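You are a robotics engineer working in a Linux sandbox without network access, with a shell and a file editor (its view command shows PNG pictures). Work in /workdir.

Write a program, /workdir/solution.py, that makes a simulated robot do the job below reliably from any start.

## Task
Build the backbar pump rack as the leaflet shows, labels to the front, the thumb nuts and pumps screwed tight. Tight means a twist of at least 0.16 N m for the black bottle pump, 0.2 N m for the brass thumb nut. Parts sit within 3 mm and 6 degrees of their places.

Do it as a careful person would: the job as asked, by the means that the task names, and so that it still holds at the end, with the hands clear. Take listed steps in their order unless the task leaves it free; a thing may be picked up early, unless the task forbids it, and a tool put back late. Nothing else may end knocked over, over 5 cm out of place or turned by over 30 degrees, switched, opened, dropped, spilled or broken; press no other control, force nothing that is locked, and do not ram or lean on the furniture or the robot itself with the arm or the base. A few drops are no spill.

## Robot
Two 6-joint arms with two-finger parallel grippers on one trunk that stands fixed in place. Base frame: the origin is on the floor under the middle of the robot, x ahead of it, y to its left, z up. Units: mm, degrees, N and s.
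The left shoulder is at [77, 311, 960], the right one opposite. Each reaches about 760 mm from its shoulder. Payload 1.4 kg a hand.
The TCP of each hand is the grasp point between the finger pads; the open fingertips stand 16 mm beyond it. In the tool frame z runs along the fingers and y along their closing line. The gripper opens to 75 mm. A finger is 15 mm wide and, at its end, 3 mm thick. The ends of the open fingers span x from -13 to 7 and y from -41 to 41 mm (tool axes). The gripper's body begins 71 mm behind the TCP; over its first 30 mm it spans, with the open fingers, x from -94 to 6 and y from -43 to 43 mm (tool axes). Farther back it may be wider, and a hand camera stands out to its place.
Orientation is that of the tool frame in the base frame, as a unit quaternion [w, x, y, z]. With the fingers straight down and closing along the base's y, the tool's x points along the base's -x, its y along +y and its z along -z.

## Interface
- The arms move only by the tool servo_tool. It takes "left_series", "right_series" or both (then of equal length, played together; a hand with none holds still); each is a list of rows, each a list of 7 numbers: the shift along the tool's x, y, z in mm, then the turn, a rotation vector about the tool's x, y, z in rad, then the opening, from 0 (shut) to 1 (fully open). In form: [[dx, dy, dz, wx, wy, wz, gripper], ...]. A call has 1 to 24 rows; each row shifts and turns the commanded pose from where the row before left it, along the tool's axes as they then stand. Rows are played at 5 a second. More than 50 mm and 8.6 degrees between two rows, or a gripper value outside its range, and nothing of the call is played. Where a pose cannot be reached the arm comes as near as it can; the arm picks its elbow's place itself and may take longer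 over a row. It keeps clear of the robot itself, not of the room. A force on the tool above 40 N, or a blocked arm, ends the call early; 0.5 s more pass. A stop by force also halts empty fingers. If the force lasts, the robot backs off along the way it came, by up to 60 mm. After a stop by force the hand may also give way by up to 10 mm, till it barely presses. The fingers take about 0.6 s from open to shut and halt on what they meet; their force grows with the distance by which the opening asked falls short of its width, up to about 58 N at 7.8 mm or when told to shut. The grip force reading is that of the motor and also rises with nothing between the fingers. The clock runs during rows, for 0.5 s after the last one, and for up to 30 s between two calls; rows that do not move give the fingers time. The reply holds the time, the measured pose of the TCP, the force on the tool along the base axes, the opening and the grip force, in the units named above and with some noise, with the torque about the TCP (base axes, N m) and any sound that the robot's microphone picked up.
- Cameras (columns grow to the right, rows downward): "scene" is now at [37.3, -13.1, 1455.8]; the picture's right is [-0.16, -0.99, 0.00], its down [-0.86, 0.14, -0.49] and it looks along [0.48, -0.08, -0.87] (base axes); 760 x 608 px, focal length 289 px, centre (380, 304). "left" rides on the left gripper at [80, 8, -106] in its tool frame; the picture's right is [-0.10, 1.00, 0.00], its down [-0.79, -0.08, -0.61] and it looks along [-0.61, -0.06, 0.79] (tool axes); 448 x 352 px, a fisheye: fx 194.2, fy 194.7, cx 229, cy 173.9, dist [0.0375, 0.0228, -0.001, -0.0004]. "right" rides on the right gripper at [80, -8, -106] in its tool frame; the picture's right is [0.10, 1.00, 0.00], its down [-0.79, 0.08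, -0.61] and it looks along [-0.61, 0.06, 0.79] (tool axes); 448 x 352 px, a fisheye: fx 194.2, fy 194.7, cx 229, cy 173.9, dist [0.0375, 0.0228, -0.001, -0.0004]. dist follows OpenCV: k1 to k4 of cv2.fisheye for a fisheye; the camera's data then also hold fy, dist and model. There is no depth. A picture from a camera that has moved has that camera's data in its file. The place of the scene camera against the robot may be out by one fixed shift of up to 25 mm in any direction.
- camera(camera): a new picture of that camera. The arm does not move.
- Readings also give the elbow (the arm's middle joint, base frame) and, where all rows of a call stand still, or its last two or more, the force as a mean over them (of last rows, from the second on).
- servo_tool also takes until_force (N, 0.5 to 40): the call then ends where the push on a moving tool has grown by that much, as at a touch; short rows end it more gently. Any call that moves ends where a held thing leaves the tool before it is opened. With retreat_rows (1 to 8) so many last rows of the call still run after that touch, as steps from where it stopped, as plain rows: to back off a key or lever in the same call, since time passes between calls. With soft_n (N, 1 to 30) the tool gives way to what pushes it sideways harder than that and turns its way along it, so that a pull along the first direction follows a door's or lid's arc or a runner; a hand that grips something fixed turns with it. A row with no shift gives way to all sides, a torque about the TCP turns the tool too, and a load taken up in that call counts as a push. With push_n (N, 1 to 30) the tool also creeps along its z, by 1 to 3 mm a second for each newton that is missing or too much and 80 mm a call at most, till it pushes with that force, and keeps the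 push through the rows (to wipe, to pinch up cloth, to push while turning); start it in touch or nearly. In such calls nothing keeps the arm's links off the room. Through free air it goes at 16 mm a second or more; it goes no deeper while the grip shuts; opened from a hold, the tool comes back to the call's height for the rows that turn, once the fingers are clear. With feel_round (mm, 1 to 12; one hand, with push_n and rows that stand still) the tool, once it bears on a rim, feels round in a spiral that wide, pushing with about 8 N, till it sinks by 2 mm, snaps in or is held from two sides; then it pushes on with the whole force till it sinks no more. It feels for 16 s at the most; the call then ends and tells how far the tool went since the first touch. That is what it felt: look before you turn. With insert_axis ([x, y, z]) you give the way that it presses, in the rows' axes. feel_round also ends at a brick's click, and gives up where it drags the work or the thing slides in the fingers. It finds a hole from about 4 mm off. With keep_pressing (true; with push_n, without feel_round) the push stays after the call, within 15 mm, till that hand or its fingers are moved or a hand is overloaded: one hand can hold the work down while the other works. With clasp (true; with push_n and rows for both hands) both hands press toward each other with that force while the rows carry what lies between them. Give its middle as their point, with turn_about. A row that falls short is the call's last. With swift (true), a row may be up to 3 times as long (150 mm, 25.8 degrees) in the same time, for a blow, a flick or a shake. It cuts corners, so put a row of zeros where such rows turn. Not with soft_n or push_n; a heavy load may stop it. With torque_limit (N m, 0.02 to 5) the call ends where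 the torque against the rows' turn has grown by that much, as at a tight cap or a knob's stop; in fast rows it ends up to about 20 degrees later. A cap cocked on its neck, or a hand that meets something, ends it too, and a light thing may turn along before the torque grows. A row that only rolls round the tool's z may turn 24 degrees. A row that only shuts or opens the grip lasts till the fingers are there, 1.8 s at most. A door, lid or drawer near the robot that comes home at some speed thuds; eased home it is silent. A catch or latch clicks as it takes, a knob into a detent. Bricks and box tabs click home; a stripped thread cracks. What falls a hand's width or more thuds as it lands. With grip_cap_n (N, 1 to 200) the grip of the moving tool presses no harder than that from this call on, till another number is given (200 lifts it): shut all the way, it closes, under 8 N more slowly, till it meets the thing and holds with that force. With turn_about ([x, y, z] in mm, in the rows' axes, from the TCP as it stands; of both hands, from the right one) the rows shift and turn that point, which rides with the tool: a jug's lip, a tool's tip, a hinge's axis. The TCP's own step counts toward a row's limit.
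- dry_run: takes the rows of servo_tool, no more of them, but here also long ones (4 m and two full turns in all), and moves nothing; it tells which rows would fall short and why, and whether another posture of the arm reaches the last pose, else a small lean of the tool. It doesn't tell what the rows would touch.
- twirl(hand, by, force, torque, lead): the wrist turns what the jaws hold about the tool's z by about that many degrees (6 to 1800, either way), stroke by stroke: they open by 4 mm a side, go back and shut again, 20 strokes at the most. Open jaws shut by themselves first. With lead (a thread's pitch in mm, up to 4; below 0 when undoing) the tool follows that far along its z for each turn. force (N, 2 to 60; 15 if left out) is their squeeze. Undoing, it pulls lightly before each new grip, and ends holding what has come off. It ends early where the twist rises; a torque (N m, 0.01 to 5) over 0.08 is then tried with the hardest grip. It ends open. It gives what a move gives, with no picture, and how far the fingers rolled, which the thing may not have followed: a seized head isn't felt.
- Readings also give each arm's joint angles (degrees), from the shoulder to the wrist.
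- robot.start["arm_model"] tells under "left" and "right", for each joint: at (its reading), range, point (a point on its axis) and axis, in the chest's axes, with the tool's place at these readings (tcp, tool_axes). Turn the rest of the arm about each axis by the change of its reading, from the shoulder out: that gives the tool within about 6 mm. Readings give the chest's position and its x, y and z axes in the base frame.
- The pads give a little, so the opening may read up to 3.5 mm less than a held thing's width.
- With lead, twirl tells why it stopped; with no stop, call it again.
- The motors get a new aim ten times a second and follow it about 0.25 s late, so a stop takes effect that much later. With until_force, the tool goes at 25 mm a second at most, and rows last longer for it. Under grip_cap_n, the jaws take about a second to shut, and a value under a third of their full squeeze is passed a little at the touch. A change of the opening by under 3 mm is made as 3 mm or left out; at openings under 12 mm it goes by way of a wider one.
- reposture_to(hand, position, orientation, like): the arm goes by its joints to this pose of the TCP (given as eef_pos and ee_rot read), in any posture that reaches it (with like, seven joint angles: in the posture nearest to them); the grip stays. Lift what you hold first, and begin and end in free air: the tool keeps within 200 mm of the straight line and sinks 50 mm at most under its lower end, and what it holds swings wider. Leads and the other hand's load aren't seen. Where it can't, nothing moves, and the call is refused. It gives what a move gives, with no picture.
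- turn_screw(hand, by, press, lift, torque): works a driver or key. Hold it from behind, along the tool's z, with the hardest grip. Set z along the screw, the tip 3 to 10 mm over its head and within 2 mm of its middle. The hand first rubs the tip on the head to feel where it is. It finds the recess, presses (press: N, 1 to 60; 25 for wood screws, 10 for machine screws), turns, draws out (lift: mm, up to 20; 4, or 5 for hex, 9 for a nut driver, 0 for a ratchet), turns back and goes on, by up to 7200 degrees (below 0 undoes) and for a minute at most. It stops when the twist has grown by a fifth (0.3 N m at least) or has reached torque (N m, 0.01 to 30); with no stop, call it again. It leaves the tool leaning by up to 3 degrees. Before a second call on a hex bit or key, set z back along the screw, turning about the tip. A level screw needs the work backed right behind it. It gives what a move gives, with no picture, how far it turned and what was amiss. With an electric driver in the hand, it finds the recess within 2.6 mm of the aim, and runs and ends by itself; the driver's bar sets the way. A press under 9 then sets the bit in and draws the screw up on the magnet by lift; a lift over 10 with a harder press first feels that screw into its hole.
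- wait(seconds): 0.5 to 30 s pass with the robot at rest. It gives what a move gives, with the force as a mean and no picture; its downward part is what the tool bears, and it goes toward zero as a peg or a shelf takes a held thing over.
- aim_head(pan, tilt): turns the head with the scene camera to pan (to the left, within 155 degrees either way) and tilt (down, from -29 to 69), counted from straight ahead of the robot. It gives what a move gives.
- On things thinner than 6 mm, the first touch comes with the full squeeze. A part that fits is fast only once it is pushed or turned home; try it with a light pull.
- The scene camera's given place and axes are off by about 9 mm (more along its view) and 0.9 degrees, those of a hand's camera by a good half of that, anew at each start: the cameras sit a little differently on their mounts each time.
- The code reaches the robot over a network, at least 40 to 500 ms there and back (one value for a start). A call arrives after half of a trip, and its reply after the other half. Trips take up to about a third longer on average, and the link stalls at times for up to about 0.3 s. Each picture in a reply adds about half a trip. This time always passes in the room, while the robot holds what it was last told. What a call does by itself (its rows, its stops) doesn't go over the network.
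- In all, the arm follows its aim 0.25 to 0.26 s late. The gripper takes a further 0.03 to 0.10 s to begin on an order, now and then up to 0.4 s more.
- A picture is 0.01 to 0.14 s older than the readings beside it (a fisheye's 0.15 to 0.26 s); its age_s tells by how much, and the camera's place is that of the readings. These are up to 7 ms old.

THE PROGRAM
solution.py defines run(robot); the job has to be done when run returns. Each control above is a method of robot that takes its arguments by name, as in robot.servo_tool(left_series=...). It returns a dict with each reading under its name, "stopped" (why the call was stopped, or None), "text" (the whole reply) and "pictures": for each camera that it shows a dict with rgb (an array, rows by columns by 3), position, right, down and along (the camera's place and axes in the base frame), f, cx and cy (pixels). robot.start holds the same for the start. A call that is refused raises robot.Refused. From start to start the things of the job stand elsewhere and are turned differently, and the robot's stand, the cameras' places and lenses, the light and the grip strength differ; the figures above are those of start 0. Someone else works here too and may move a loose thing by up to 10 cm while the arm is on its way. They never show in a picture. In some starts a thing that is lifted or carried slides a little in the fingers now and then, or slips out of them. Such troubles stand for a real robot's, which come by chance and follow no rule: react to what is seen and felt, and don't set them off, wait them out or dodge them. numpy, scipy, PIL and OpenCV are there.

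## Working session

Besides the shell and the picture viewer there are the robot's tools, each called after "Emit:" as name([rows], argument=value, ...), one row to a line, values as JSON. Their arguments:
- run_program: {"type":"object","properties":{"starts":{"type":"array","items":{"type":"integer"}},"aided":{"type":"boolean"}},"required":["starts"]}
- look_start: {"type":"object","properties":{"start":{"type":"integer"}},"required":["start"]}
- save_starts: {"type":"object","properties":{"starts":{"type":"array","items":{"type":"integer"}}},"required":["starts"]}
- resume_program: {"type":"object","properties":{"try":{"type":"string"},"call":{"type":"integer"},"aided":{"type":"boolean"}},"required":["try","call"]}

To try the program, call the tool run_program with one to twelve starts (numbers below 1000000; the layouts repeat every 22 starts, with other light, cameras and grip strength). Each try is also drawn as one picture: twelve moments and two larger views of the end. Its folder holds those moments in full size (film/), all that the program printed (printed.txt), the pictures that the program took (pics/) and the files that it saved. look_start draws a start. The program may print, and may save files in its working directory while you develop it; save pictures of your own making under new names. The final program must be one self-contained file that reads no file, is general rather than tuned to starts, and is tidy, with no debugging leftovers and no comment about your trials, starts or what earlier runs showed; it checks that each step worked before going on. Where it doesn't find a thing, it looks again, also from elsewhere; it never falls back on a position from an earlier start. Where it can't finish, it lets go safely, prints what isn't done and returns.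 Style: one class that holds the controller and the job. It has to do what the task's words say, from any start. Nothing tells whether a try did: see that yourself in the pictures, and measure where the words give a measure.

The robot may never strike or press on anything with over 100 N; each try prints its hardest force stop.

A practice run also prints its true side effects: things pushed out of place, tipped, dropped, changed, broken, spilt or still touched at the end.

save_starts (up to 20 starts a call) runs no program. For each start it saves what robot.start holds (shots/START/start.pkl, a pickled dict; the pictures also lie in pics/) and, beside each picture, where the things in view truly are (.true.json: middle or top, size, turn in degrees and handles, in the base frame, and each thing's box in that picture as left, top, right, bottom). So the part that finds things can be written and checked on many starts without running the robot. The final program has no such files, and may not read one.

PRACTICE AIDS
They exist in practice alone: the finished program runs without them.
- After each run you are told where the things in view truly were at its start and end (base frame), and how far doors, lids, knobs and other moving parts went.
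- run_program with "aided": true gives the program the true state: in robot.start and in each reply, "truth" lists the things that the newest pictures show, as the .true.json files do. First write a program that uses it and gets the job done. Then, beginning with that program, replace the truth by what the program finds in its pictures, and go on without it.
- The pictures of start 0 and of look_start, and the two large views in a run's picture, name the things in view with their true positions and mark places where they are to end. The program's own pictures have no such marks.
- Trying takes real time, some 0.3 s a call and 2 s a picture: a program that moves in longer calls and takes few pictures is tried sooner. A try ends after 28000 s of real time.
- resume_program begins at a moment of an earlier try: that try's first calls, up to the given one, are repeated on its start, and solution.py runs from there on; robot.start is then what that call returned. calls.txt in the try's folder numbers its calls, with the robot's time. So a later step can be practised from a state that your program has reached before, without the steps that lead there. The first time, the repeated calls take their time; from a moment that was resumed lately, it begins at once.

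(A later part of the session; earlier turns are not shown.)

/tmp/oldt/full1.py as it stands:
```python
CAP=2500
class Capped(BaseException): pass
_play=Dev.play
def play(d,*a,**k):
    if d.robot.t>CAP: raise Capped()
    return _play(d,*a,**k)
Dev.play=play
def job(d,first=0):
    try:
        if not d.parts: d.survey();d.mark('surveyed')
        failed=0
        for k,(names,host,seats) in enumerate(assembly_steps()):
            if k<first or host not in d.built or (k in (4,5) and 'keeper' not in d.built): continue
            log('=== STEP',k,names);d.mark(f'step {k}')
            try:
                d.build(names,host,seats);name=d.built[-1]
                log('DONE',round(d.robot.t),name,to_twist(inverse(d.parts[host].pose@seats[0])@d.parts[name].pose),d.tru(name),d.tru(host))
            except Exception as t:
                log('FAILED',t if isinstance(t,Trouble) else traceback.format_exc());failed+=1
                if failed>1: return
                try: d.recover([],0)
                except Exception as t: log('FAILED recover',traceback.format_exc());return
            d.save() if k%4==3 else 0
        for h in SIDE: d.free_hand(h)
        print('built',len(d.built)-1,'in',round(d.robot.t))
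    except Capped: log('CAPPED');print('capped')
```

```bash
cd /workdir && sed -n 2130,2440p solution.py; sed -n 440,494p solution.py; sed -n 1000,1030p solution.py
```

```text
        skins = apply(how.grips, np.array([gripper_shape(round(opening), 2).skin for opening in how.openings])).astype(np.float32)
        above_table = {}
        for (i, pose), (j, hand) in itertools.product(enumerate(poses), enumerate(SIDE)):
            rest = pose[2].round(3).tobytes()
            if rest not in above_table:
                above_table[rest] = np.flatnonzero(how.from_above(pose) & (skins @ pose[2, :3] + pose[2, 3] > -1.5).all(1))
            rows = above_table[rest]
            tools = pose @ how.grips[rows]
            worth = self.ease(hand, np.stack([tools, shift(z=15) @ tools @ shift(z=-25), shift(z=how.rise(pose)) @ tools], 1), [0])[0]
            rows, worth = rows[np.isfinite(worth)], worth[np.isfinite(worth)]
            points = apply(pose, skins[rows])
            gap = np.minimum(room.at(points), points[..., 2] - 2).min(1)
            worth += room.at(points + 7 * Z).min(1).clip(None, 8) / 2 - 4 - GRAZING_COST * (gap < -1.5)
            ease[i, j, rows[gap > -4.5]] = worth[gap > -4.5]
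        return ease

    def plan_relay(self, parts, goals, how, direct):
        """A plan that leaves one of some like parts where it is easiest to get on to a goal, and that pose.

        What each pose is worth is reckoned roughly, from the goals backward over up to three more relays.
        """
        relay, best, top = how.relay, None, direct.worth + 6 if direct else -np.inf
        for part in parts:
            room = self.room_round(part.name)
            stops = self.rest_poses(part.name, how.rests[:1] if upright(part.pose) else how.rests[how.topples:], room)
            ready = upright(stops) | (not how.stands)
            worth, there = np.full(len(stops), -np.inf), self.rough_ease(stops, relay, room)
            last = self.rough_ease(shift(z=how.depth) @ goals, how, room).max(0) - how.penalties + 10
            worth[ready] = (self.rough_ease(stops[ready], how, room) + last).max((1, 2))
            for _ in range(3 * bool(len(stops))):
                onward = (there + worth[:, None, None]).max(0) - relay.penalties - RELAY_COST
                worth = np.maximum(worth, (there + onward).max((1, 2)))
            stale = [self.staleness(part.name, hand, relay.grips) for hand in SIDE]
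            here = self.rough_ease([part.pose], relay, room) - relay.penalties - stale
            total, found = worth + (there + here).max((1, 2)) / 2, 0
            for k in [k for k in np.argsort(-total)[:40] if np.isfinite(total[k])]:
                first = found < 6 and self.plan([part], stops[[k]], relay)
                if first:
                    second = ready[k] and self.plan([Part(part.name, part.shape, stops[k])], goals, how)
                    value = max(second.worth if second else -np.inf, worth[k] - RELAY_COST) + min(first.worth, 4) / 2 - 2
                    found += 1
                    if value > top:
                        best, top = (first, stops[k]), value
        return best

    def plan_rescue(self, part):
        """A plan that takes a part out of a tight spot and lets go of it, turned as it is, where there is room; and that pose."""
        relay, room, points = HANDLING[kind_of(part.name)].relay, self.room_round(part.name), apply(part.pose, part.shape.skin)
        stops = self.rest_poses(part.name, [shift(*-points.mean(0)[:2], 6 - points[:, 2].min()) @ part.pose], room)
        ease = (self.rough_ease(stops, relay, room) + self.rough_ease([part.pose], relay, room)).max((1, 2))
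        ease += np.minimum(np.linalg.norm(apply(stops, part.shape.skin).mean(1) - points.mean(0), axis=1), 80) / 4
        plans = ((self.plan([part], stops[[k]], relay), stops[k]) for k in np.argsort(-ease)[:12] if np.isfinite(ease[k]))
        return next((pair for pair in plans if pair[0]), None)

    def put_away(self, hand):
        """Puts what the hand holds back where it stood, or else leaves it wherever that is easiest."""
        held, room = self.held[hand], self.room_round(None)
        how = copy.copy(HANDLING[kind_of(held.name)].relay)
        how.grips, how.openings, how.closing = inverse(held.pose)[None], [held.opening], np.ones(1, bool)
        poses = np.r_[[held.source], self.rest_poses(held.name, how.rests, room)]
        worth = self.rough_ease(poses, how, room)[:, list(SIDE).index(hand), 0] + 8 * upright(poses)
        worth[0] += 6 if lean_of(held.source) < 3 else -10
        self.set_down(hand, poses[worth.argmax()])

    # -------------------------------------------------------------- finding a part again

    def search_box(self, name, views, low, high, cell):
        """Fields over a box that tell where a part's colours show and where there is room for it."""
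        shape, known = SHAPES[name.rstrip(" 123")], [part for part in self.others(name) if part.shape.colour]
        fields = {s.colour: colour_field(views, s.colour, known, low, high, cell) for s in (shape, shape.trim) if s}
        room = fields["room"] = room_field(known, np.subtract(low, 12), high, 30)
        room.values = np.minimum(room.values, room.points[..., 2])
        return shape, fields

    def trace(self, name, views, last):
        """The pose round a last one at which a long, flat part has most of its edges in the views, and what share."""
        shape, blockers, spot, trials = SHAPES[name], self.blockers(name), last[:3, 3] * [1, 1, 0], []
        views = sorted((v for v in views if v.inside(v.project(spot), 30) and not hidden(spot[None], v.pose[:3, 3], v.blind)[0]),
                       key=lambda view: np.linalg.norm(view.pose[:3, 3] - spot))[:4]
        for x, y, yaw in np.random.default_rng(0).normal(size=(200, 3)) * [45, 45, 20]:
            part = Part(name, shape, shift(x, y) @ flat_pose(*spot[:2], 12, yaw_of(last) + yaw))
            for spread, rounds in (((14, 20, 7, 4, 5, 5), 2), ((3, 4, 2, 1, 1, 1), 1)):
                (share,), (count,) = fit([([part], part.pose, spread)], [part], views, blockers, rounds)
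            trials.append((share * np.sqrt(count), part.pose, share))
        return max(trials, key=lambda trial: trial[0])[1:]

    def sightings(self, name, views, last):
        """A few poses, far apart, at which the views suggest a part; first those round its last pose."""
        (low, high), near = self.area + [[-50, -200], [100, 200]], last[:2, 3]
        if name in ("keeper", "pan", "grate"):
            pose, share = self.trace(name, views, last)
            if share > 0.55:
                yield pose
        for reach in (190, 1000):
            shape, fields = self.search_box(name, views, (*np.maximum(low, near - reach), -4), (*np.minimum(high, near + reach), 165), 4)
            field = fields[shape.colour]
            for _ in range(2):
                score, pose = likely_poses(shape, fields, SIX_WAYS, 2)[0]
                if score > 0.08:
                    yield pose
                field.values[room_field([Part(name, shape, pose)], field.low, field.points[-1, -1, -1] + 1, 20).values < 20] = 0.1

    def identify(self, name, views):
        """Finds how a part lies near where it is thought to be; tells whether the views bear that out."""
        part, blockers = self.parts[name], self.blockers(name)
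        inner, planes = shell(part.shape)[0], np.concatenate([p.planes() for p in blockers])
        spot, size = apply(part.pose, inner.mean(0)), np.linalg.norm(part.shape.skin - inner.mean(0), axis=1).max()

        def flaws(view):
            covered = hidden(apply(part.pose, inner), view.pose[:3, 3], np.r_[planes, view.blind], own=True).mean()
            return abs(np.log(np.linalg.norm(view.pose[:3, 3] - spot) / (1.5 * size + 70))) + 2 * covered

        views = sorted((view for view in views if view.inside(view.project(spot))), key=flaws)[:9]
        shape, fields = self.search_box(name, views, np.maximum(spot - size - 20, (-1e3, -1e3, -2)), spot + size + 20, 2 + (size > 60))
        swing, pivot = 140 / np.hypot(*np.ptp(shape.skin, axis=0)[[[1, 0, 0], [2, 2, 1]]]), shift(*shape.bounds[0].mean(0))

        def trial(pose):
            pieces = [Part(name, s, pose) for s in (shape, shape.trim) if s]
            for spread in (2.5, 1):
                loose = (pieces, pieces[0].pose @ shift(*inner.mean(0)), spread * np.r_[1, 1, 1, swing])
                share, count = fit([loose], pieces, views[:5], blockers, 2)
            share, score = share @ count / max(count.sum(), 10), contrast(shape, fields, pieces[0].pose[None])[0]
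            skin = apply(pieces[0].pose, shape.skin)
            resting = ramp(skin[:, 2].min(), -12, -4) * (1 - 0.3 * ramp(abs(min(skin[:, 2].min(), depth_in(skin, planes[:-1]))), 1.5, 4))
            return resting * share * np.sqrt(count.sum() * (max(score, 0) + 0.1)), share, score, pieces[0].pose

        def ranked(poses):
            return sorted(map(trial, poses), key=lambda found: -found[0])

        trials = ranked([part.pose] + [pose for _, pose in likely_poses(shape, fields, SIX_WAYS, 3)[:12]])
        alike = pivot @ turn(0, np.array([0, 180]))[:, None] @ turn(2, np.array([0, 90])) @ inverse(pivot)
        trials = ranked(pose for found in trials[:3] for pose in found[3] @ alike.reshape(-1, 4, 4))
        _, share, score, pose = trials[0]
        if share > 0.6 or share > 0.33 + size / 1500 and score > VIVID[kind_of(name)]:
            part.pose = pose
            self.orient(part, views)
            return True
        return False

    def orient(self, part, views):
        """Settles what an outline leaves open: which way a nozzle or a print faces, and whether the part lies flat."""
        how = HANDLING[kind_of(part.name)]
        if how.tail:
            self.find_turn(part, views[:5], np.arange(0, 360, 22.5))
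        self.find_print(part, views)
        rest = max(np.r_[how.rests, SIX_WAYS], key=lambda rest: rest[2, :3] @ part.pose[2, :3])
        middle, tip = shift(*apply(part.pose, shell(part.shape)[0].mean(0))), np.cross(part.pose[:3, :3] @ rest[2, :3], Z)
        if np.linalg.norm(tip) * np.ptp(part.shape.skin, axis=0).max() < 2.5:
            part.pose = middle @ from_twist(np.r_[0, 0, 0, np.degrees(tip)]) @ inverse(middle) @ part.pose
        part.pose = shift(z=-min(apply(part.pose, part.shape.skin)[:, 2].min(), 0)) @ part.pose

    def inspect(self, name, views):
        """Takes close views of where a part is thought to be, and identifies it in these and some others."""
        part, close = self.parts[name], []
        spot = apply(part.pose, shell(part.shape)[0].mean(0))
        for hand in sorted(SIDE, key=lambda hand: np.linalg.norm(apply(self.base[hand], shoulder(hand)) - spot)):
            toward = spot - apply(self.base[hand], shoulder(hand))
            pose = shift(*spot[:2], max(spot[2], 25) + 15) @ pointing(np.degrees(np.arctan2(toward[1], toward[0])), 35)
            self.use(hand)
            self.opening[hand] = OPEN
            for station in self.viewpoints(hand, name, pose):
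                with contextlib.suppress(Trouble):
                    close.append(self.look_from(hand, station))
            if len(close) > 2:
                break
        views += close
        return self.identify(name, views)

    def search(self, name, views):
        """Looks for a lost part, however it may lie, where it was last known and wherever its colours show."""
        shape, last = SHAPES[name.rstrip(" 123")], self.lost[name]
        stood = [part.pose for part in [self.parts.pop(name, None)] if part]
        for pose in itertools.chain(stood, self.sightings(name, views, last)):
            self.parts[name] = Part(name, shape, pose)
            if self.inspect(name, views):
                del self.lost[name]
                self.wanted = None if self.wanted == name else self.wanted
                return
            del self.parts[name]

    # -------------------------------------------------------------- the job

    def fetch(self, names, host, seats):
        """Picks one of some like parts up by a grip that suits a seat, if need be after leaving it elsewhere for a new grip."""
        how, goals = HANDLING[kind_of(names[0])], self.parts[host].pose @ seats
        for relays in range(6):
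            parts = [self.parts[name] for name in names if name in self.parts]
            if not parts:
                raise Trouble(f"the {names[0]} is not in sight")
            parts = [part for part in parts if lean_of(part.pose) > 8] or parts
            plan = self.plan([part for part in parts if upright(part.pose) or not how.stands], goals, how)
            poor = plan is None or plan.worth < (-3 if how.stands else -12) - 3 * relays
            relay = poor and self.plan_relay(parts, goals, how, plan)
            relay = relay or not plan and self.plan_rescue(parts[0])
            if not relay:
                break
            first, spot = relay
            names, fallen = [first.name], not upright(self.parts[first.name].pose)
            self.take(first)
            self.set_down(first.hand, spot)
            if fallen and not self.inspect(first.name, []):
                raise Trouble(f"the {first.name} is not where it was left")
        if relay or plan is None:
            raise Trouble(f"no grip takes the {names[0]} to its place")
        self.take(plan)
        self.held[plan.hand].host, self.held[plan.hand].seat = host, seats[plan.goal]
        return plan.hand

    def place(self, hand, seat):
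        """Sets the held part in its place and lets go of it."""
        part = self.held[hand]
        self.put(hand)
        self.release(hand)
        part.seat, part.to_go = seat, max(360 * part.how.turns - FIRST_TWIST, 0)
        self.built.append(part.name)
        self.withdraw(hand)
        if not part.how.torque:
            part.pose = self.place_of(part)
            if not self.seated(part.name, [self.sight(hand, part.host)]):
                raise Trouble(f"the {part.name} doesn't sit in its place")

    def build(self, names, host, seats):
        """One step of the leaflet. After a trouble it goes on with a part that is still held well, or else looks the table over."""
        names, how = [name for name in names if name not in self.built], HANDLING[kind_of(names[0])]
        for attempt in range(10):
            try:
                ready = (h for h in SIDE if attempt % 2 and self.holds(h) and self.held[h].seat is not None and not self.has_slid(h))
                hand = next(ready, None)
                if hand:
                    self.lift_clear(hand)
                elif attempt:
                    self.recover(names, attempt)
                if not any(name in self.built for name in names):
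                    self.place(hand or self.fetch(names, host, seats), seats[0])
                if how.torque:
                    self.screw(self.built[-1])
                return
            except FAULTS as trouble:
                last = trouble
        raise last

    def free_hand(self, hand):
        """Puts away what the hand still holds, and parks it."""
        held = self.held[hand]
        if self.holds(hand):
            self.lift_clear(hand)
            self.put_away(hand)
        elif np.abs(self.joints(hand) - PARKED).max() > 6:
            if held:
                self.lost[held.name], self.held[hand] = self.carried(hand), None
            if self.opening[hand] == 0:
                self.drive(hand, [self.joints(hand)] * 2, False, openings=[0, min(self.gap(hand) + 14, OPEN)])
            here, behind = clearance(self.riding(hand), self.tool(hand) @ shift(z=np.array([0, -30])), self.obstacles(hand))
            if here < 12 and behind > min(here, 5) - 2:
                with contextlib.suppress(Trouble):
                    self.withdraw(hand)
        self.opening[hand] = self.gap(hand)
        self.park(hand)

    def find_again(self, names, views):
        """Looks for a part that has been moved but still stands; the other parts named have gone with it."""
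        part, riders = self.parts[names[0]], [self.parts.pop(name) for name in names[1:]]
        for height, reach in itertools.product((part.pose[2, 3], 0), (140, 260)):
            with contextlib.suppress(Trouble):
                self.find(part.name, views, height, part.pose[:2, 3], (reach, reach), least=0.06)
                break
        for rider in riders:
            rider.pose, self.parts[rider.name] = self.parts[part.name].pose @ inverse(part.pose) @ rider.pose, rider
        return self.parts[part.name] is not part

    def recover(self, names, attempt):
        """Frees the hands and finds everything anew; the named parts are those of the step that is under way."""
        for hand in SIDE:
            self.free_hand(hand)
        views = [view for hand in SIDE for view in self.take_tour(hand, 8 * (attempt % 3 - 1))]
        if not self.match(self.built, views, (3, 3, 1, 0.1, 0.1, 1), (12, 12, 1, 0.1, 0.1, 5), least=0.45):
            self.find_again(self.built, views)
        self.match(["holder"], views, (2, 2, 0.5, 0, 0, 1.5), (15, 15, 0.5, 0, 0, 8))
        for name in names:
            if name in self.built and not self.parts[name].how.torque and not self.seated(name, views):
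                self.built.remove(name)
        for name in [n for n in self.parts if n not in self.built and any(kind in n for kind in HANDLING)]:
            if not (self.match([name], views, (2, 2, 1, 0.2, 0.2, 2)) or not self.lost and self.find_again([name], views)):
                self.lost[name] = self.parts[name].pose
        if self.wanted in self.parts and self.wanted not in self.built:
            self.lost[self.wanted] = self.parts[self.wanted].pose
        for name in sorted(self.lost, key=lambda name: list(HANDLING).index(kind_of(name))):
            self.search(name, views)

    def run(self):
        steps, trouble = assembly_steps(), None
        try:
            self.survey()
            while steps:
                self.build(*steps[0])
                del steps[0]
        except FAULTS as error:
            trouble = error
        for hand, _ in itertools.product(SIDE if self.parts else (), range(2)):
            with contextlib.suppress(*FAULTS):
                self.free_hand(hand)
        if trouble:
            print(f"Stopped: {trouble}. Not done: {', '.join(names[0].rstrip(' 1') for names, _, _ in steps)}.")
        else:
            print("The rack is built.")


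def run(robot):
    RackBuilder(robot).run()
        planes[..., 3] += planes[..., :3] @ self.pose[:3, 3] + grown
        return planes


def about(middle, size):
    return middle - size / 2, middle + size / 2


# The parts' frames lie under their middles, with the axes of the rack when they are in place:
# x to the back, y to the left, z up.
COLOURS = ("purple", "orange", "green")
PITCH, POST_Y = 72.0, 123.0
POCKET_X, PAN_X, SLOT_X = 42.3, -23.0, -66.3
BASE_TOP, BLOCK_TOP, RAIL_TOP, POST_TOP, STUD_TOP = 6.9, 28.2, 18.8, 108.1, 122.0
NECK_TOP, PLATE, TUBE, COLLAR_SEAT = 122.6, 4.6, 96.0, 109.4
STAND_TOP, STAND_PITCH, REST_TOP, HOLDER_FLOOR = 103.0, 75.0, 14.0, 5.0
LEAFLET_LEAN, TABLE_SKIN = 30.0, 4.2


def rack_shape():
    shape = Shape("grey").box((-75, 75), (-135, 135), (0, BASE_TOP))
    shape.box(about(POCKET_X, 60.4), about(0, 208.2), (BASE_TOP, BLOCK_TOP))
    shape.box(about(SLOT_X + 0.2, 16.2), about(0, 207.8), (BASE_TOP, RAIL_TOP))
    for y in (-PITCH, 0, PITCH):
        shape.recess(about(POCKET_X, 49.5), about(y, 49.5), BLOCK_TOP)
        shape.recess(about(SLOT_X, 6.4), about(y, 51.3), RAIL_TOP)
    for side in (-1, 1):
        shape.rod(POCKET_X, side * POST_Y, (BASE_TOP, POST_TOP), 7, rims=(1,))
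        shape.rod(POCKET_X, side * POST_Y, (POST_TOP, STUD_TOP), 2.3, rims=(1,))
        for x, y in ((28.6, 85), (-28.6, 85), (0, 104.1)):
            shape.prism(PAN_X + x, side * y, (BASE_TOP, 15.7), 2.5)
    return shape


def bottle_shape(colour):
    shape = Shape(colour).box(about(0, 46.4), about(0, 46.4), (0, 96.9), radius=3.5)
    for side in (-1, 1):
        corners = [(side * 23.4, y, z) for y, z in ((-18, 33.5), (18, 33.5), (18, 83.8), (-18, 83.8))]
        for start, end, inward in zip(corners, corners[1:] + corners[:1], (Z, -Y, -Z, Y)):
            shape.line(start, end, side * X, inward, PRINTED)
    shape.printed = grid(-23.2, (-15, -5, 5, 15), (38, 44, 79)), grid(-23.2, (-15, -5, 5, 15), (14, 20, 26)), 0.26
    return shape.rod(0, 0, (99.3, NECK_TOP), 11.3, rims=(1,)).rim(0, 0, NECK_TOP, 9.6, sense=-1)


def tag_shape(colour):
    shape = Shape(colour).box(about(0, 4.6), about(0, 49.6), (0, 36))
    shape.printed = *(grid(-2.3, np.arange(-18, 19, 1.5), zs) for zs in ((23, 24.5, 26), (16.3, 32.5, 33))), -0.12
    return shape


def keeper_shape():
    shape = Shape("grey").box(about(0, 40), about(0, 270), (0, PLATE))
    for y, radius in ((-POST_Y, 3.4), (-PITCH, 13.2), (0, 13.2), (PITCH, 13.2), (POST_Y, 3.4)):
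        shape.rim(0, y, PLATE, radius, sense=-1)
    return shape
                        ALL_TILTS, np.minimum(((ALL_TILTS - tilt) / 17) ** 2, 4))

    def set_grips(self, holds, tilts, costs):
        rows = np.array([(*hold.point, azimuth, tilt, cost, *hold[2:])
                         for hold in holds for azimuth in hold.azimuths for tilt, cost in zip(tilts, costs)])
        x, y, z, azimuths, tilts, costs, self.widths, plays, penalties, leans, past = rows.T
        self.grips = shift(x, y, z) @ turn(1, leans) @ turn(2, azimuths) @ shift(past) @ pointing(0, tilts) @ shift(*-PAD)
        self.openings, self.penalties = self.widths + plays, penalties + costs

    def closing(self):
        """For each grip, whether the gripper keeps clear of the part till it closes."""
        def gap(grip, opening):
            gripper = Part("gripper", gripper_shape(round(opening)), np.eye(4))
            return clearance([gripper], [grip], [Part("load", self.shape, np.eye(4))], floor=False)[0]

        return np.array([gap(grip, width + 4) > 0.5 and gap(grip, opening) > 0.5
                         for grip, width, opening in zip(self.grips, self.widths, self.openings)])

    def from_above(self, pose):
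        """For each grip, whether it can close on the part at a pose, from above and with a fairly level closing line."""
        back, across, along = (pose[2, :3] @ self.grips[:, :3, :3]).T
        return self.closing & (back < 0.75) & (np.abs(across) < 0.85) & (along < 0)

    def rise(self, pose):
        """How far up the part has to go from a pose to be free."""
        return self.lift + self.tail * upright(pose)


def lying(height, middle, rolls):
    """Rests with a part's axis level at a height, rolled about it."""
```

```bash
cd /workdir && ls runs/042_start84 | head; cat tools/full1.py; grep -n -i -E "grate|pan " runs/042_start84/log.txt | head -30; tail -3 runs/045_start107/calls.txt | cut -c1-400; cat build.sh; ls src tools; nproc
```

```text
calls.txt
film
film.png
log.pkl
log.txt
pics
printed.txt
solution.py
CAP=2900
class Capped(BaseException): pass
_play=Dev.play
def play(d,*a,**k):
    if d.robot.t>CAP: raise Capped()
    return _play(d,*a,**k)
Dev.play=play
def job(d,first=0):
    try:
        if not d.parts: d.survey();d.mark('surveyed')
        failed=0
        for k,(names,host,seats) in enumerate(assembly_steps()):
            if k<first or host not in d.built or (k in (4,5) and 'keeper' not in d.built): continue
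            log('=== STEP',k,names);d.mark(f'step {k}')
            try:
                d.build(names,host,seats);name=d.built[-1]
                log('DONE',round(d.robot.t),name,to_twist(inverse(d.parts[host].pose@seats[0])@d.parts[name].pose),d.tru(name),d.tru(host))
            except Exception as t:
                log('FAILED',t if isinstance(t,Trouble) else traceback.format_exc());failed+=1
                if failed>1: return
                try: d.recover([],0)
                except Exception as t: log('FAILED recover',traceback.format_exc());return
            d.save() if k%4==3 else 0
        for h in SIDE: d.free_hand(h)
        print('built',len(d.built)-1,'in',round(d.robot.t))
    except Capped: log('CAPPED');print('capped')
10:43 82 found pan 0.56 [  -2.29 -302.82   -0.68    0.      0.    115.87]
11:43 82 found grate 0.31 [  -0.63 -421.05   -0.87   -0.     -0.     95.1 ]
88:133 283 match pan 18 [0.84] 332.86 [ 0.73 -0.46  0.01  0.03 -0.   -0.  ]
89:133 283 match grate 18 [0.68] 492.24 [ 0.83  0.09  0.09  0.15 -0.02  0.18]
136:221 504 match pan 18 [0.85] 295.72 [-0.49 -0.15  0.15  0.02 -0.    0.06]
137:221 504 match grate 18 [0.69] 482.67 [-0.32 -0.85 -0.36  0.02 -0.01 -0.38]
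926:875 2060 plan pan right [ 2.01  3.28 88.03 88.33] 25.94 30.0 2.5
927:877 2066 match pan 1 [0.86] 31.09 [-0.56 -0.32 -0.33 -0.03 -0.    0.08]
928:877 2066 match pan 1 [0.89] 31.88 [ 0.03  0.1  -0.13 -0.01 -0.   -0.  ]
929:879 2070 match pan 1 [0.78] 30.55 [ 1.15  1.43 -0.05 -0.    0.   -0.07]
930:879 2070 match pan 2 [0.83] 62.32 [-0.32 -0.06 -0.14 -0.02 -0.   -0.01]
931:881 2075 match pan 1 [0.73] 33.02 [-0.23 -0.1   0.04  0.   -0.    0.31]
932:881 2075 match pan 3 [0.8] 95.47 [ 0.11  0.05 -0.01 -0.   -0.   -0.22]
933:884 2080 match pan 3 [0.66] 84.8 [ 0.31  0.08  0.3  -0.02  0.    0.26]
950:955 2205 match pan 18 [0.85] 327.77 [-14.49   2.05  -0.28   0.06  -0.02  -1.21]
951:955 2205 match grate 18 [0.69] 504.79 [-0.69  0.52  0.25  0.1  -0.02  0.49]
955:961 2220 identified pan 0.85 0.46 [  -4.85 -288.67   13.48  -96.43 -151.92    0.51]
956:INSPECT pan True at [  -5. -289.    8.] base [ 281. -599.  743.] lean 0 <279 -596 748 y-19 t0>
957:961 2220 plan pan right [-1.43  3.11 57.28 60.44] 25.19 45.0 2.5
958:963 2231 match pan 1 [0.87] 31.34 [-1.7  -2.09 -0.48 -0.04  0.    0.04]
959:963 2231 match pan 1 [0.88] 31.7 [ 0.   -0.13 -0.12 -0.01  0.   -0.03]
960:965 2235 match pan 1 [0.89] 28.45 [ 1.16  1.98 -0.1  -0.    0.   -0.04]
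961:965 2235 match pan 2 [0.88] 59.78 [-0.29 -0.04 -0.2  -0.02 -0.    0.04]
962:967 2240 match pan 1 [0.75] 33.97 [ 0.5   0.49  0.05  0.   -0.    0.22]
963:967 2240 match pan 3 [0.84] 94.98 [-0.31 -0.18 -0.19 -0.   -0.   -0.21]
964:970 2247 match pan 3 [0.67] 83.49 [ 0.52 -0.    0.17  0.02  0.    0.35]
970:975 2254 in hand pan 0.53 [-0.06 -0.1   0.74 -0.12  0.43 -0.35] 2.0
972:978 2263 in hand pan 0.47 [-0.17 -0.15  1.06  0.07 -0.1  -0.33] 2.0
976:   ERR pan [0.2 1.1 0.2] tilt 1 1.2 az 90 rack [487.0, -395.0, 801.0] -135.0
979:981 2267 in hand pan 0.47 [ 0.01 -0.12  1.3  -0.04 -0.07 -0.09] 2.0
1043 2063.4 s servo_tool
1044 2064.5 s servo_tool
1045 2065.4 s servo_tool
#!/bin/bash
# build.sh            -> final solution.py ;  build.sh exp.py -> dev version with job(d)
cd /workdir
if [ $# -eq 0 ]; then python3 tools/strip.py; else cat src/*.py tools/devmix.py "$@" > solution.py; fi
cat src/*.py > tools/lib.py
python3 -m py_compile solution.py
src:
10_geometry.py
20_camera.py
30_shapes.py
40_fitting.py
42_fallen.py
45_grips.py
50_control.py
60_survey.py
70_handling.py
72_relays.py
75_recovery.py
80_job.py

tools:
b1.py
b2.py
b3.py
b4.py
ba.py
c1.py
c2.py
c3.py
c4.py
c5.py
c6.py
c7.py
cam.py
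cover.py
cover2.py
cover3.py
crop.py
dev.py
devmix.py
dims.py
dr.py
drop1.py
drop2.py
drop3.py
e1.py
e2.py
e3.py
e39.py
e4.py
ed.py
ex1.py
ex10.py
ex11.py
ex12.py
ex13.py
ex14.py
ex15.py
ex16.py
ex17.py
ex18.py
ex19.py
ex2.py
ex20.py
ex3.py
ex4.py
ex41.py
ex43.py
ex44.py
ex5.py
ex6.py
ex7.py
ex8.py
ex9.py
exc.py
f1.py
f2.py
f_all.py
f_dims.py
f_fing.py
f_parts.py
fr1.py
fr10.py
fr11.py
fr12.py
fr13.py
fr2.py
fr3.py
fr4.py
fr5.py
fr6.py
fr7.py
fr8.py
fr9.py
full1.py
fv.py
g1.py
g2.py
h1.py
h2.py
h3.py
k1.py
k10.py
k2.py
k3.py
k4.py
k5.py
k6.py
k7.py
k8.py
k9.py
kfit.py
kin.py
kin0.py
lay.py
lib.py
load.py
m1.py
m2.py
m3.py
m9.py
mock.py
mock_old.py
mv.py
n1.py
n2.py
n3.py
n4.py
n5.py
n6.py
n7.py
n8.py
o1.py
o2.py
o3.py
old_shapes.py
p1.py
p2.py
p3.py
pk.sh
plot.py
pu.py
q1.py
q2.py
q3.py
q4.py
q5.py
q6.py
recal.py
s1.py
s2.py
s3.py
s4.py
s5.py
s6.py
s7.py
sheet.py
show.py
sk.py
starts.json
strip.py
t.py
t1.py
t2.py
t3.py
t4.py
t5.py
t6.py
tr.py
tr2.py
var.py
z1.py
z10.py
z2.py
z3.py
z4.py
z5.py
z6.py
z7.py
z8.py
z9.py
2
```

```bash
cd /workdir && sed -n 548,800p solution.py
```

```text
          **{f"{colour} bottle": bottle_shape(colour) for colour in COLOURS},
          **{f"{colour} tag": tag_shape(colour) for colour in COLOURS}}
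NOZZLE = copy.copy(SHAPES["pump"])
NOZZLE.samples = NOZZLE.samples[(NOZZLE.samples[:, 0] < -12.5) & (NOZZLE.samples[:, 2] > 34)]
TABLE = Part("table", Shape().block((-260, 380), about(0, 900), (-40, TABLE_SKIN)), np.eye(4))


@functools.lru_cache(maxsize=200)
def gripper_shape(opening, margin=0.0):
    """Fingers, body, wrist and camera in the tool's frame; all but the fingers are grown by margin."""
    shape = Shape("black")
    sections = ((16, -4, 7, 2.5), (-12, -26, 7.5, 7), (-68, -78, 8, 29))  # z, least and most x, thickness
    for side in (-1, 1):
        for pair in (sections[:2], sections[1:]):
            shape.solid([(x, side * (opening / 2 + y), z) for z, *xs, thick in pair for x in xs for y in (0, thick)])
    grown = np.array([-margin, margin])
    shape.block((-90, -55), (-46, 46), (-66, -56))
    shape.block(*(np.array([(-94, 6), (-46, 46), (-100, -65)]) + grown))
    shape.block(*(np.array([(-75, -13), (-31, 31), (-220, -100)]) + grown))
    if margin:
        shape.block(*(np.array([(-13, 78), (-14, 14), (-130, -116)]) + grown))
        cube = list(itertools.product(*(np.array([(-12, 12), (-20, 20), (-12, 12)]) + grown)))
        shape.solid(apply(shift(87, 0, -116) @ turn(1, -37.6), cube))
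    return shape


def finger_outline():
    """The silhouette of the open fingers and the wrist, as the hand's own camera sees it."""
    shape = Shape("black")
    outer = np.array([(7.15, 39.6, 14), (7.35, 44.2, -12.75), (8, 58.8, -49.7)])
    inner = np.array([(-4.85, 37.1, 13), (-16.5, 37.3, 0.95), (-51.6, 39.35, -40)])
    for side in (-1, 1):
        for corners, facing in ((outer, side), (inner, -side)):
            for start, end in zip(corners, corners[1:]):
                shape.line(start * [1, side, 1], end * [1, side, 1], X, facing * Y)
        shape.line((7.15, side * 37.5, 13.8), (7.15, side * 38.5, 13.8), X, Z)
        shape.line(*[(-43.1, 0, z) for z in (-95, -125)[::side]], 0 * Z, 0 * Z, 28.2)
    return shape


def depth_in(points, planes):
    """The least distance of points from solids; it is negative inside one."""
    if not len(points) or not len(planes):
        return np.inf
    flat = planes.transpose(1, 0, 2).reshape(-1, 4).astype(np.float32)
    return float((flat[:, :3] @ points.T.astype(np.float32) - flat[:, 3:]).reshape(10, -1).max(0).min())


def clearance(moving, poses, obstacles, enough=25.0, floor=True):
    """For each pose of the tool, the gap between parts that ride with it and the table or the obstacles."""
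    skin = np.concatenate([apply(p.pose, p.shape.skin) for p in moving])
    planes = np.concatenate([p.planes() for p in moving])
    others = np.concatenate([apply(p.pose, p.shape.skin) for p in obstacles])
    solids = np.concatenate([p.planes() for p in obstacles])
    middle = np.concatenate([apply(p.pose, p.shape.bounds.mean(1)) for p in obstacles])
    half = np.concatenate([np.ptp(p.shape.bounds, axis=1) / 2 @ np.abs(p.pose[:3, :3]).T for p in obstacles]) + enough
    low, high, gaps = skin.min(0) - enough, skin.max(0) + enough, []
    for pose in poses:
        points, local = apply(pose, skin), apply(inverse(pose), others)
        near = np.all((middle + half > points.min(0)) & (middle - half < points.max(0)), 1)
        top = (middle + half)[near, 2].max(initial=0)
        gaps.append(min(enough, points[:, 2].min() if floor else enough, depth_in(points[points[:, 2] < top], solids[near]),
                        depth_in(local[np.all((local > low) & (local < high), 1)], planes)))
    return np.array(gaps)


# ------------------------------------------------------------------ fitting shapes to pictures

BLOOM = 0.58  # pixels by which a bright face eats into a black one


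def ramp(value, start, end):
    return np.clip((value - start) / (end - start), 0, 1)


def likeness(rgb, colour):
    """How well pixels go with a colour, from 0 to 1."""
    red, green, blue = np.moveaxis(np.log(rgb.astype(np.float32) + 6), -1, 0)
    warm, cool = red - green, blue - green
    if colour == "purple":
        return ramp(cool, -0.05, 0.25) * ramp(warm, 0.08, 0.22)
    if colour == "green":
        return ramp(warm, 0.0, -0.25) * ramp(cool, -0.1, -0.25)
    if colour == "orange":
        lit = ramp(np.exp(red) - np.exp(blue), 105, 135) * ramp(np.exp(red) - np.exp(green), 40, 58)
        return np.maximum(lit, ramp(warm - cool, 0.72, 1.0) * ramp(warm, 0.27, 0.35))
    if colour == "tan":
        return ramp(warm - cool, 0.4, 0.68)
    if colour == "brass":
        return np.maximum(ramp(cool + 1.5 * warm, -0.1, -0.3) * ramp(warm, -0.15, -0.05), 0.5 * ramp(green, 5.4, 5.5))
    if colour == "wood":
        return ramp(warm - cool, 0.25, 0.45)
    grey = ramp(np.hypot(warm, cool), 0.3, 0.17)
    if colour == "black":
        return ramp(green, 4.9, 4.4) * np.maximum(grey, ramp(green, 4.1, 3.6))
    return grey * (ramp(green, 4.3, 4.9) if colour == "white" else ramp(green, 3.7, 4.2))


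def hidden(points, eye, planes, own=False):
    """Whether solids lie between points and the eye; own solids don't hide what lies in them."""
    if not len(planes) or not len(points):
        return np.zeros(len(points), bool)
    flat = planes.reshape(-1, 4).astype(np.float32)
    outside = points.astype(np.float32) @ flat[:, :3].T - flat[:, 3]
    rate = unit(eye - points).astype(np.float32) @ flat[:, :3].T
    meet = (-outside / np.where(np.abs(rate) < 1e-6, 1e-6, rate)).reshape(len(points), *planes.shape[:2])
    entering = (rate <= -1e-6).reshape(meet.shape)
    enter, leave = np.where(entering, meet, -1e6).max(2), np.where(entering, 1e6, meet).min(2)
    distance = np.linalg.norm(eye - points, axis=1, keepdims=True)
    return np.any((enter < leave) & ((enter if own else leave) > 0.8) & (enter < distance) & (leave < distance), 1)


def contour(part, view, blockers):
    """The part's edges that the view should show: points, pixels, outward pixel normals, pixels per mm."""
    samples, eye = part.shape.samples, view.pose[:3, 3]
    direction, face, other = (samples[:, i:i + 3] @ part.pose[:3, :3].T for i in (3, 6, 9))
    axis, radius = apply(part.pose, samples[:, :3]), samples[:, 12]
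    out = unit(np.cross(direction, eye - axis))
    out *= np.where(np.sum(out * (face * (radius[:, None] >= 0) + other), 1, keepdims=True) < 0, -1, 1)
    facing = [np.sum(f * unit(eye - axis - radius[:, None] * f), 1) for f in (face, other)]
    shows = np.select([radius > 0, radius < 0], [facing[0] * facing[1] <= 0, facing[0] > 0.25], np.maximum(*facing) > 0.05)
    slope = np.clip(radius / np.linalg.norm(np.cross(direction, eye - axis), axis=1), 0, 0.9)[:, None]
    toward = unit(eye - axis - direction * np.sum(direction * (eye - axis), 1, keepdims=True))
    points = axis + radius[:, None] * (out * np.sqrt(1 - slope ** 2) + toward * slope)
    pixels = view.project(points)
    index = np.flatnonzero(shows & view.inside(pixels))
    index = index[~hidden(points[index], eye, part.planes(-0.3), own=True)]
    others = [b.planes(-0.3) for b in blockers if b is not part] + [view.blind]
    index = index[~hidden(points[index], eye, np.concatenate(others))]
    points, pixels = points[index], pixels[index]
    motion = np.stack([view.project(points + 0.05 * e) - pixels for e in np.eye(3)], -1) / 0.05
    along = np.einsum("nij,nj->ni", motion, direction[index])
    normal = unit(along[:, ::-1] * [1, -1])
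    gain = np.einsum("ni,nij->nj", normal, motion)
    sign = np.where(np.sum(gain * out[index], 1, keepdims=True) < 0, -1, 1)
    return index, points, pixels, normal * sign, gain * sign


def edge_strength(view, pixels, normal, reach, colour):
    """How much of an edge there is at half-pixel steps across each sample."""
    steps = np.arange(-2 * reach - 4, 2 * reach + 5)[None, :, None] / 2
    across = (pixels[:, None] + steps * normal[:, None]).astype(np.float32)
    along = (normal[:, None, ::-1] * [1, -1]).astype(np.float32)
    rgb = view.rgb.astype(np.float32)
    profile = sum(cv2.remap(rgb, across + k * along, None, cv2.INTER_CUBIC, borderMode=cv2.BORDER_REPLICATE)
                  for k in (-1.1, 0, 1.1)).clip(0) / 3
    slope = 2 * np.sqrt(np.mean(ndimage.gaussian_filter1d(profile, 1.1, axis=1, order=1) ** 2, 2))[:, 4:-4]
    peak = np.ones(slope.shape, bool)
    peak[:, [0, -1]] = False
    peak[:, 1:-1] = (slope[:, 1:-1] >= slope[:, :-2]) & (slope[:, 1:-1] > slope[:, 2:])
    before, after = np.roll(slope, 1, 1), np.roll(slope, -1, 1)
    place = steps[:, 4:-4, 0] + 0.25 * (before - after) / np.minimum(before + after - 2 * slope, -1e-6)
    light = profile.mean(2) + 1
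    place += BLOOM * (light[:, 7:-1] - light[:, 1:-7]) / (light[:, 7:-1] + light[:, 1:-7])
    gate = likeness(profile, "tan" if colour == "orange" else colour) if colour else np.ones(light.shape)
    gate = (0.15 + 0.85 * np.maximum(gate[:, 1:-7], gate[:, 2:-6])) * view.inside(across[:, 4:-4])
    return np.where(peak, place, 0), peak * gate * slope ** 2 / (slope ** 2 + 7 ** 2) * (slope > 2.5)


def fit(loose, parts, views, blockers=(), rounds=3):
    """Moves what is loose till the parts' edges lie on those in the views.

    loose lists groups as (parts or views, the frame they move in, spread of that twist).
    Gives for each part the share and the number of its samples that were found.
    """
    spread = np.concatenate([group[2] for group in loose]) + 1e-4
    state, random = np.zeros(len(spread)), np.random.default_rng(0)
    for stage in range(rounds):
        sights = [(part, view, *contour(part, view, list(parts) + list(blockers))) for part in parts for view in views]
        sights = [s for s in sights if len(s[2])]
        if not sights:
            return np.zeros((2, len(parts)))
        slope = np.concatenate([np.hstack([
            (any(part is m for m in members) - any(view is m for m in members))
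            * np.c_[gain @ frame[:3, :3], np.radians(np.cross(points - frame[:3, 3], gain)) @ frame[:3, :3]]
            for members, frame, _ in loose]) for part, view, _, points, _, _, gain in sights])
        width = np.percentile(np.linalg.norm(slope * spread, axis=1), 80) if stage == 0 else 0
        reach = int(np.clip(2.5 * width + 3, 3 if stage > 1 else 5, 40))
        place, strength = map(np.concatenate, zip(*[
            edge_strength(view, pixels, normal, reach, part.shape.colour) for part, view, _, _, pixels, normal, _ in sights]))
        step = search(slope, strength, spread, width, random) if width > 0.8 else np.zeros(len(spread))
        for blur in (1.2, 1.0, 0.8, 0.6, 0.5, 0.5):
            miss = place - (slope @ step)[:, None]
            belief = strength * np.exp(-0.5 * (miss / blur) ** 2)
            best = belief.argmax(1)[:, None]
            weight, miss = (np.take_along_axis(a, best, 1)[:, 0] for a in (belief, miss))
            normal = slope.T @ (weight[:, None] * slope) + np.diag(spread ** -2)
            step += np.linalg.solve(normal, slope.T @ (weight * miss) - (state + step) / spread ** 2)
        state += step
        for (members, frame, _), twist in zip(loose, step.reshape(-1, 6)):
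            for member in members:
                member.pose = frame @ from_twist(twist) @ inverse(frame) @ member.pose
    owner = np.concatenate([np.full(len(s[2]), [p is s[0] for p in parts].index(True)) for s in sights])
    found = np.bincount(owner, (strength * (np.abs(place - (slope @ step)[:, None]) < 0.9)).max(1), len(parts))
    return found / np.maximum(np.bincount(owner, minlength=len(parts)), 1), found


def search(slope, strength, spread, width, random):
    """The step that puts most samples on edges, by drawing ever closer round the best so far."""
    rows = random.permutation(len(slope))[:400]
    slope, strength, middle = slope[rows], strength[rows], strength.shape[1] // 2
    steps, scale = random.normal(size=(1500, len(spread))) * spread, 1.0
    while True:
        blur = max(0.7, 0.3 * width * scale)
        table = strength.copy()
        for k in range(1, int(5 * blur)):
            near = strength[:, k:], strength[:, :-k]
            for into, source in zip((table[:, :-k], table[:, k:]), near):
                np.maximum(into, source * np.exp(-0.125 * (k / blur) ** 2), out=into)
        table[:, [0, -1]] = table.mean(1, keepdims=True)
        column = np.clip(np.rint(2 * steps @ slope.T).astype(int) + middle, 0, 2 * middle)
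        score = table[np.arange(len(rows)), column].sum(1) - np.sum((steps / spread) ** 2, 1) * len(rows) / 400
        best = steps[np.argsort(-score)[:25]]
        if width * scale < 0.5:
            return best[0]
        scale *= 0.55
        steps = np.r_[best, np.repeat(best, 24, 0) + random.normal(size=(600, len(spread))) * spread * scale * 0.5]


@functools.cache
def template(shape):
    """Points within a shape, and points in a band round it, by which to know it from above."""
    if shape is SHAPES["rack"]:
        along, across = np.linspace(-128, 128, 14), np.linspace(-68, 68, 7)
        return grid(across, along, 8), np.r_[grid(across, (-146, 146), 8), grid((-88, 110), along, 8)]
    if shape is SHAPES["leaflet"]:
        tip, heights = turn(1, LEAFLET_LEAN), (30, 90, 150, 280)
        return (apply(tip, grid(0, np.linspace(-198, 198, 9), heights)),
                apply(tip, np.r_[grid(0, (-224, 224), heights), grid(0, np.linspace(-198, 198, 6), 325)]))
    random = np.random.default_rng(0)
    bounds = shape.bounds[shape.bounds[:, 1, 2] > 1]
    low, high = bounds[:, 0].min(0), bounds[:, 1].max(0)
    flat = high[2] < 30
    points = random.uniform(low - [10, 10, 0], high + [10, 10, 0], (6000, 3))
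    points[:, 2] = min(high[2], 12) - 1 if flat else np.clip(np.round(points[:, 2] / 15) * 15, 15, high[2] - 4)
    outside = (points @ shape.solids[..., :3].transpose(0, 2, 1) - shape.solids[:, None, :, 3]).max(2).min(0)
    within = np.all((points[:, :2] > low[:2]) & (points[:, :2] < high[:2]), 1)
    return points[within if flat else outside < 0][:80], points[~within & (outside > 3)][:80]


def guesses(views, shape, height, known, middle, reach, yaws, count=4, cell=4):
    """The likeliest upright poses of a shape at a height, by its colour in what the known parts leave of the views."""
    inner, outer = (points + height * Z for points in template(shape))
    margin = int(np.linalg.norm(np.r_[inner, outer][:, :2], axis=1).max() / cell) + 2
    size = (2 * np.asarray(reach) / cell).astype(int) + 1
    xs, ys = (middle[i] - reach[i] + cell * np.arange(-margin, size[i] + margin) for i in (0, 1))
    masks = [(likeness(view.rgb, shape.colour), view.open_sight(known)) for view in views]

    @functools.cache
    def level(z):
        cells = np.stack(np.broadcast_arrays(xs[:, None], ys, z), -1).astype(np.float32)
        total, weights = 0.01, 0.1
        for view, (like, clear) in zip(views, masks):
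```

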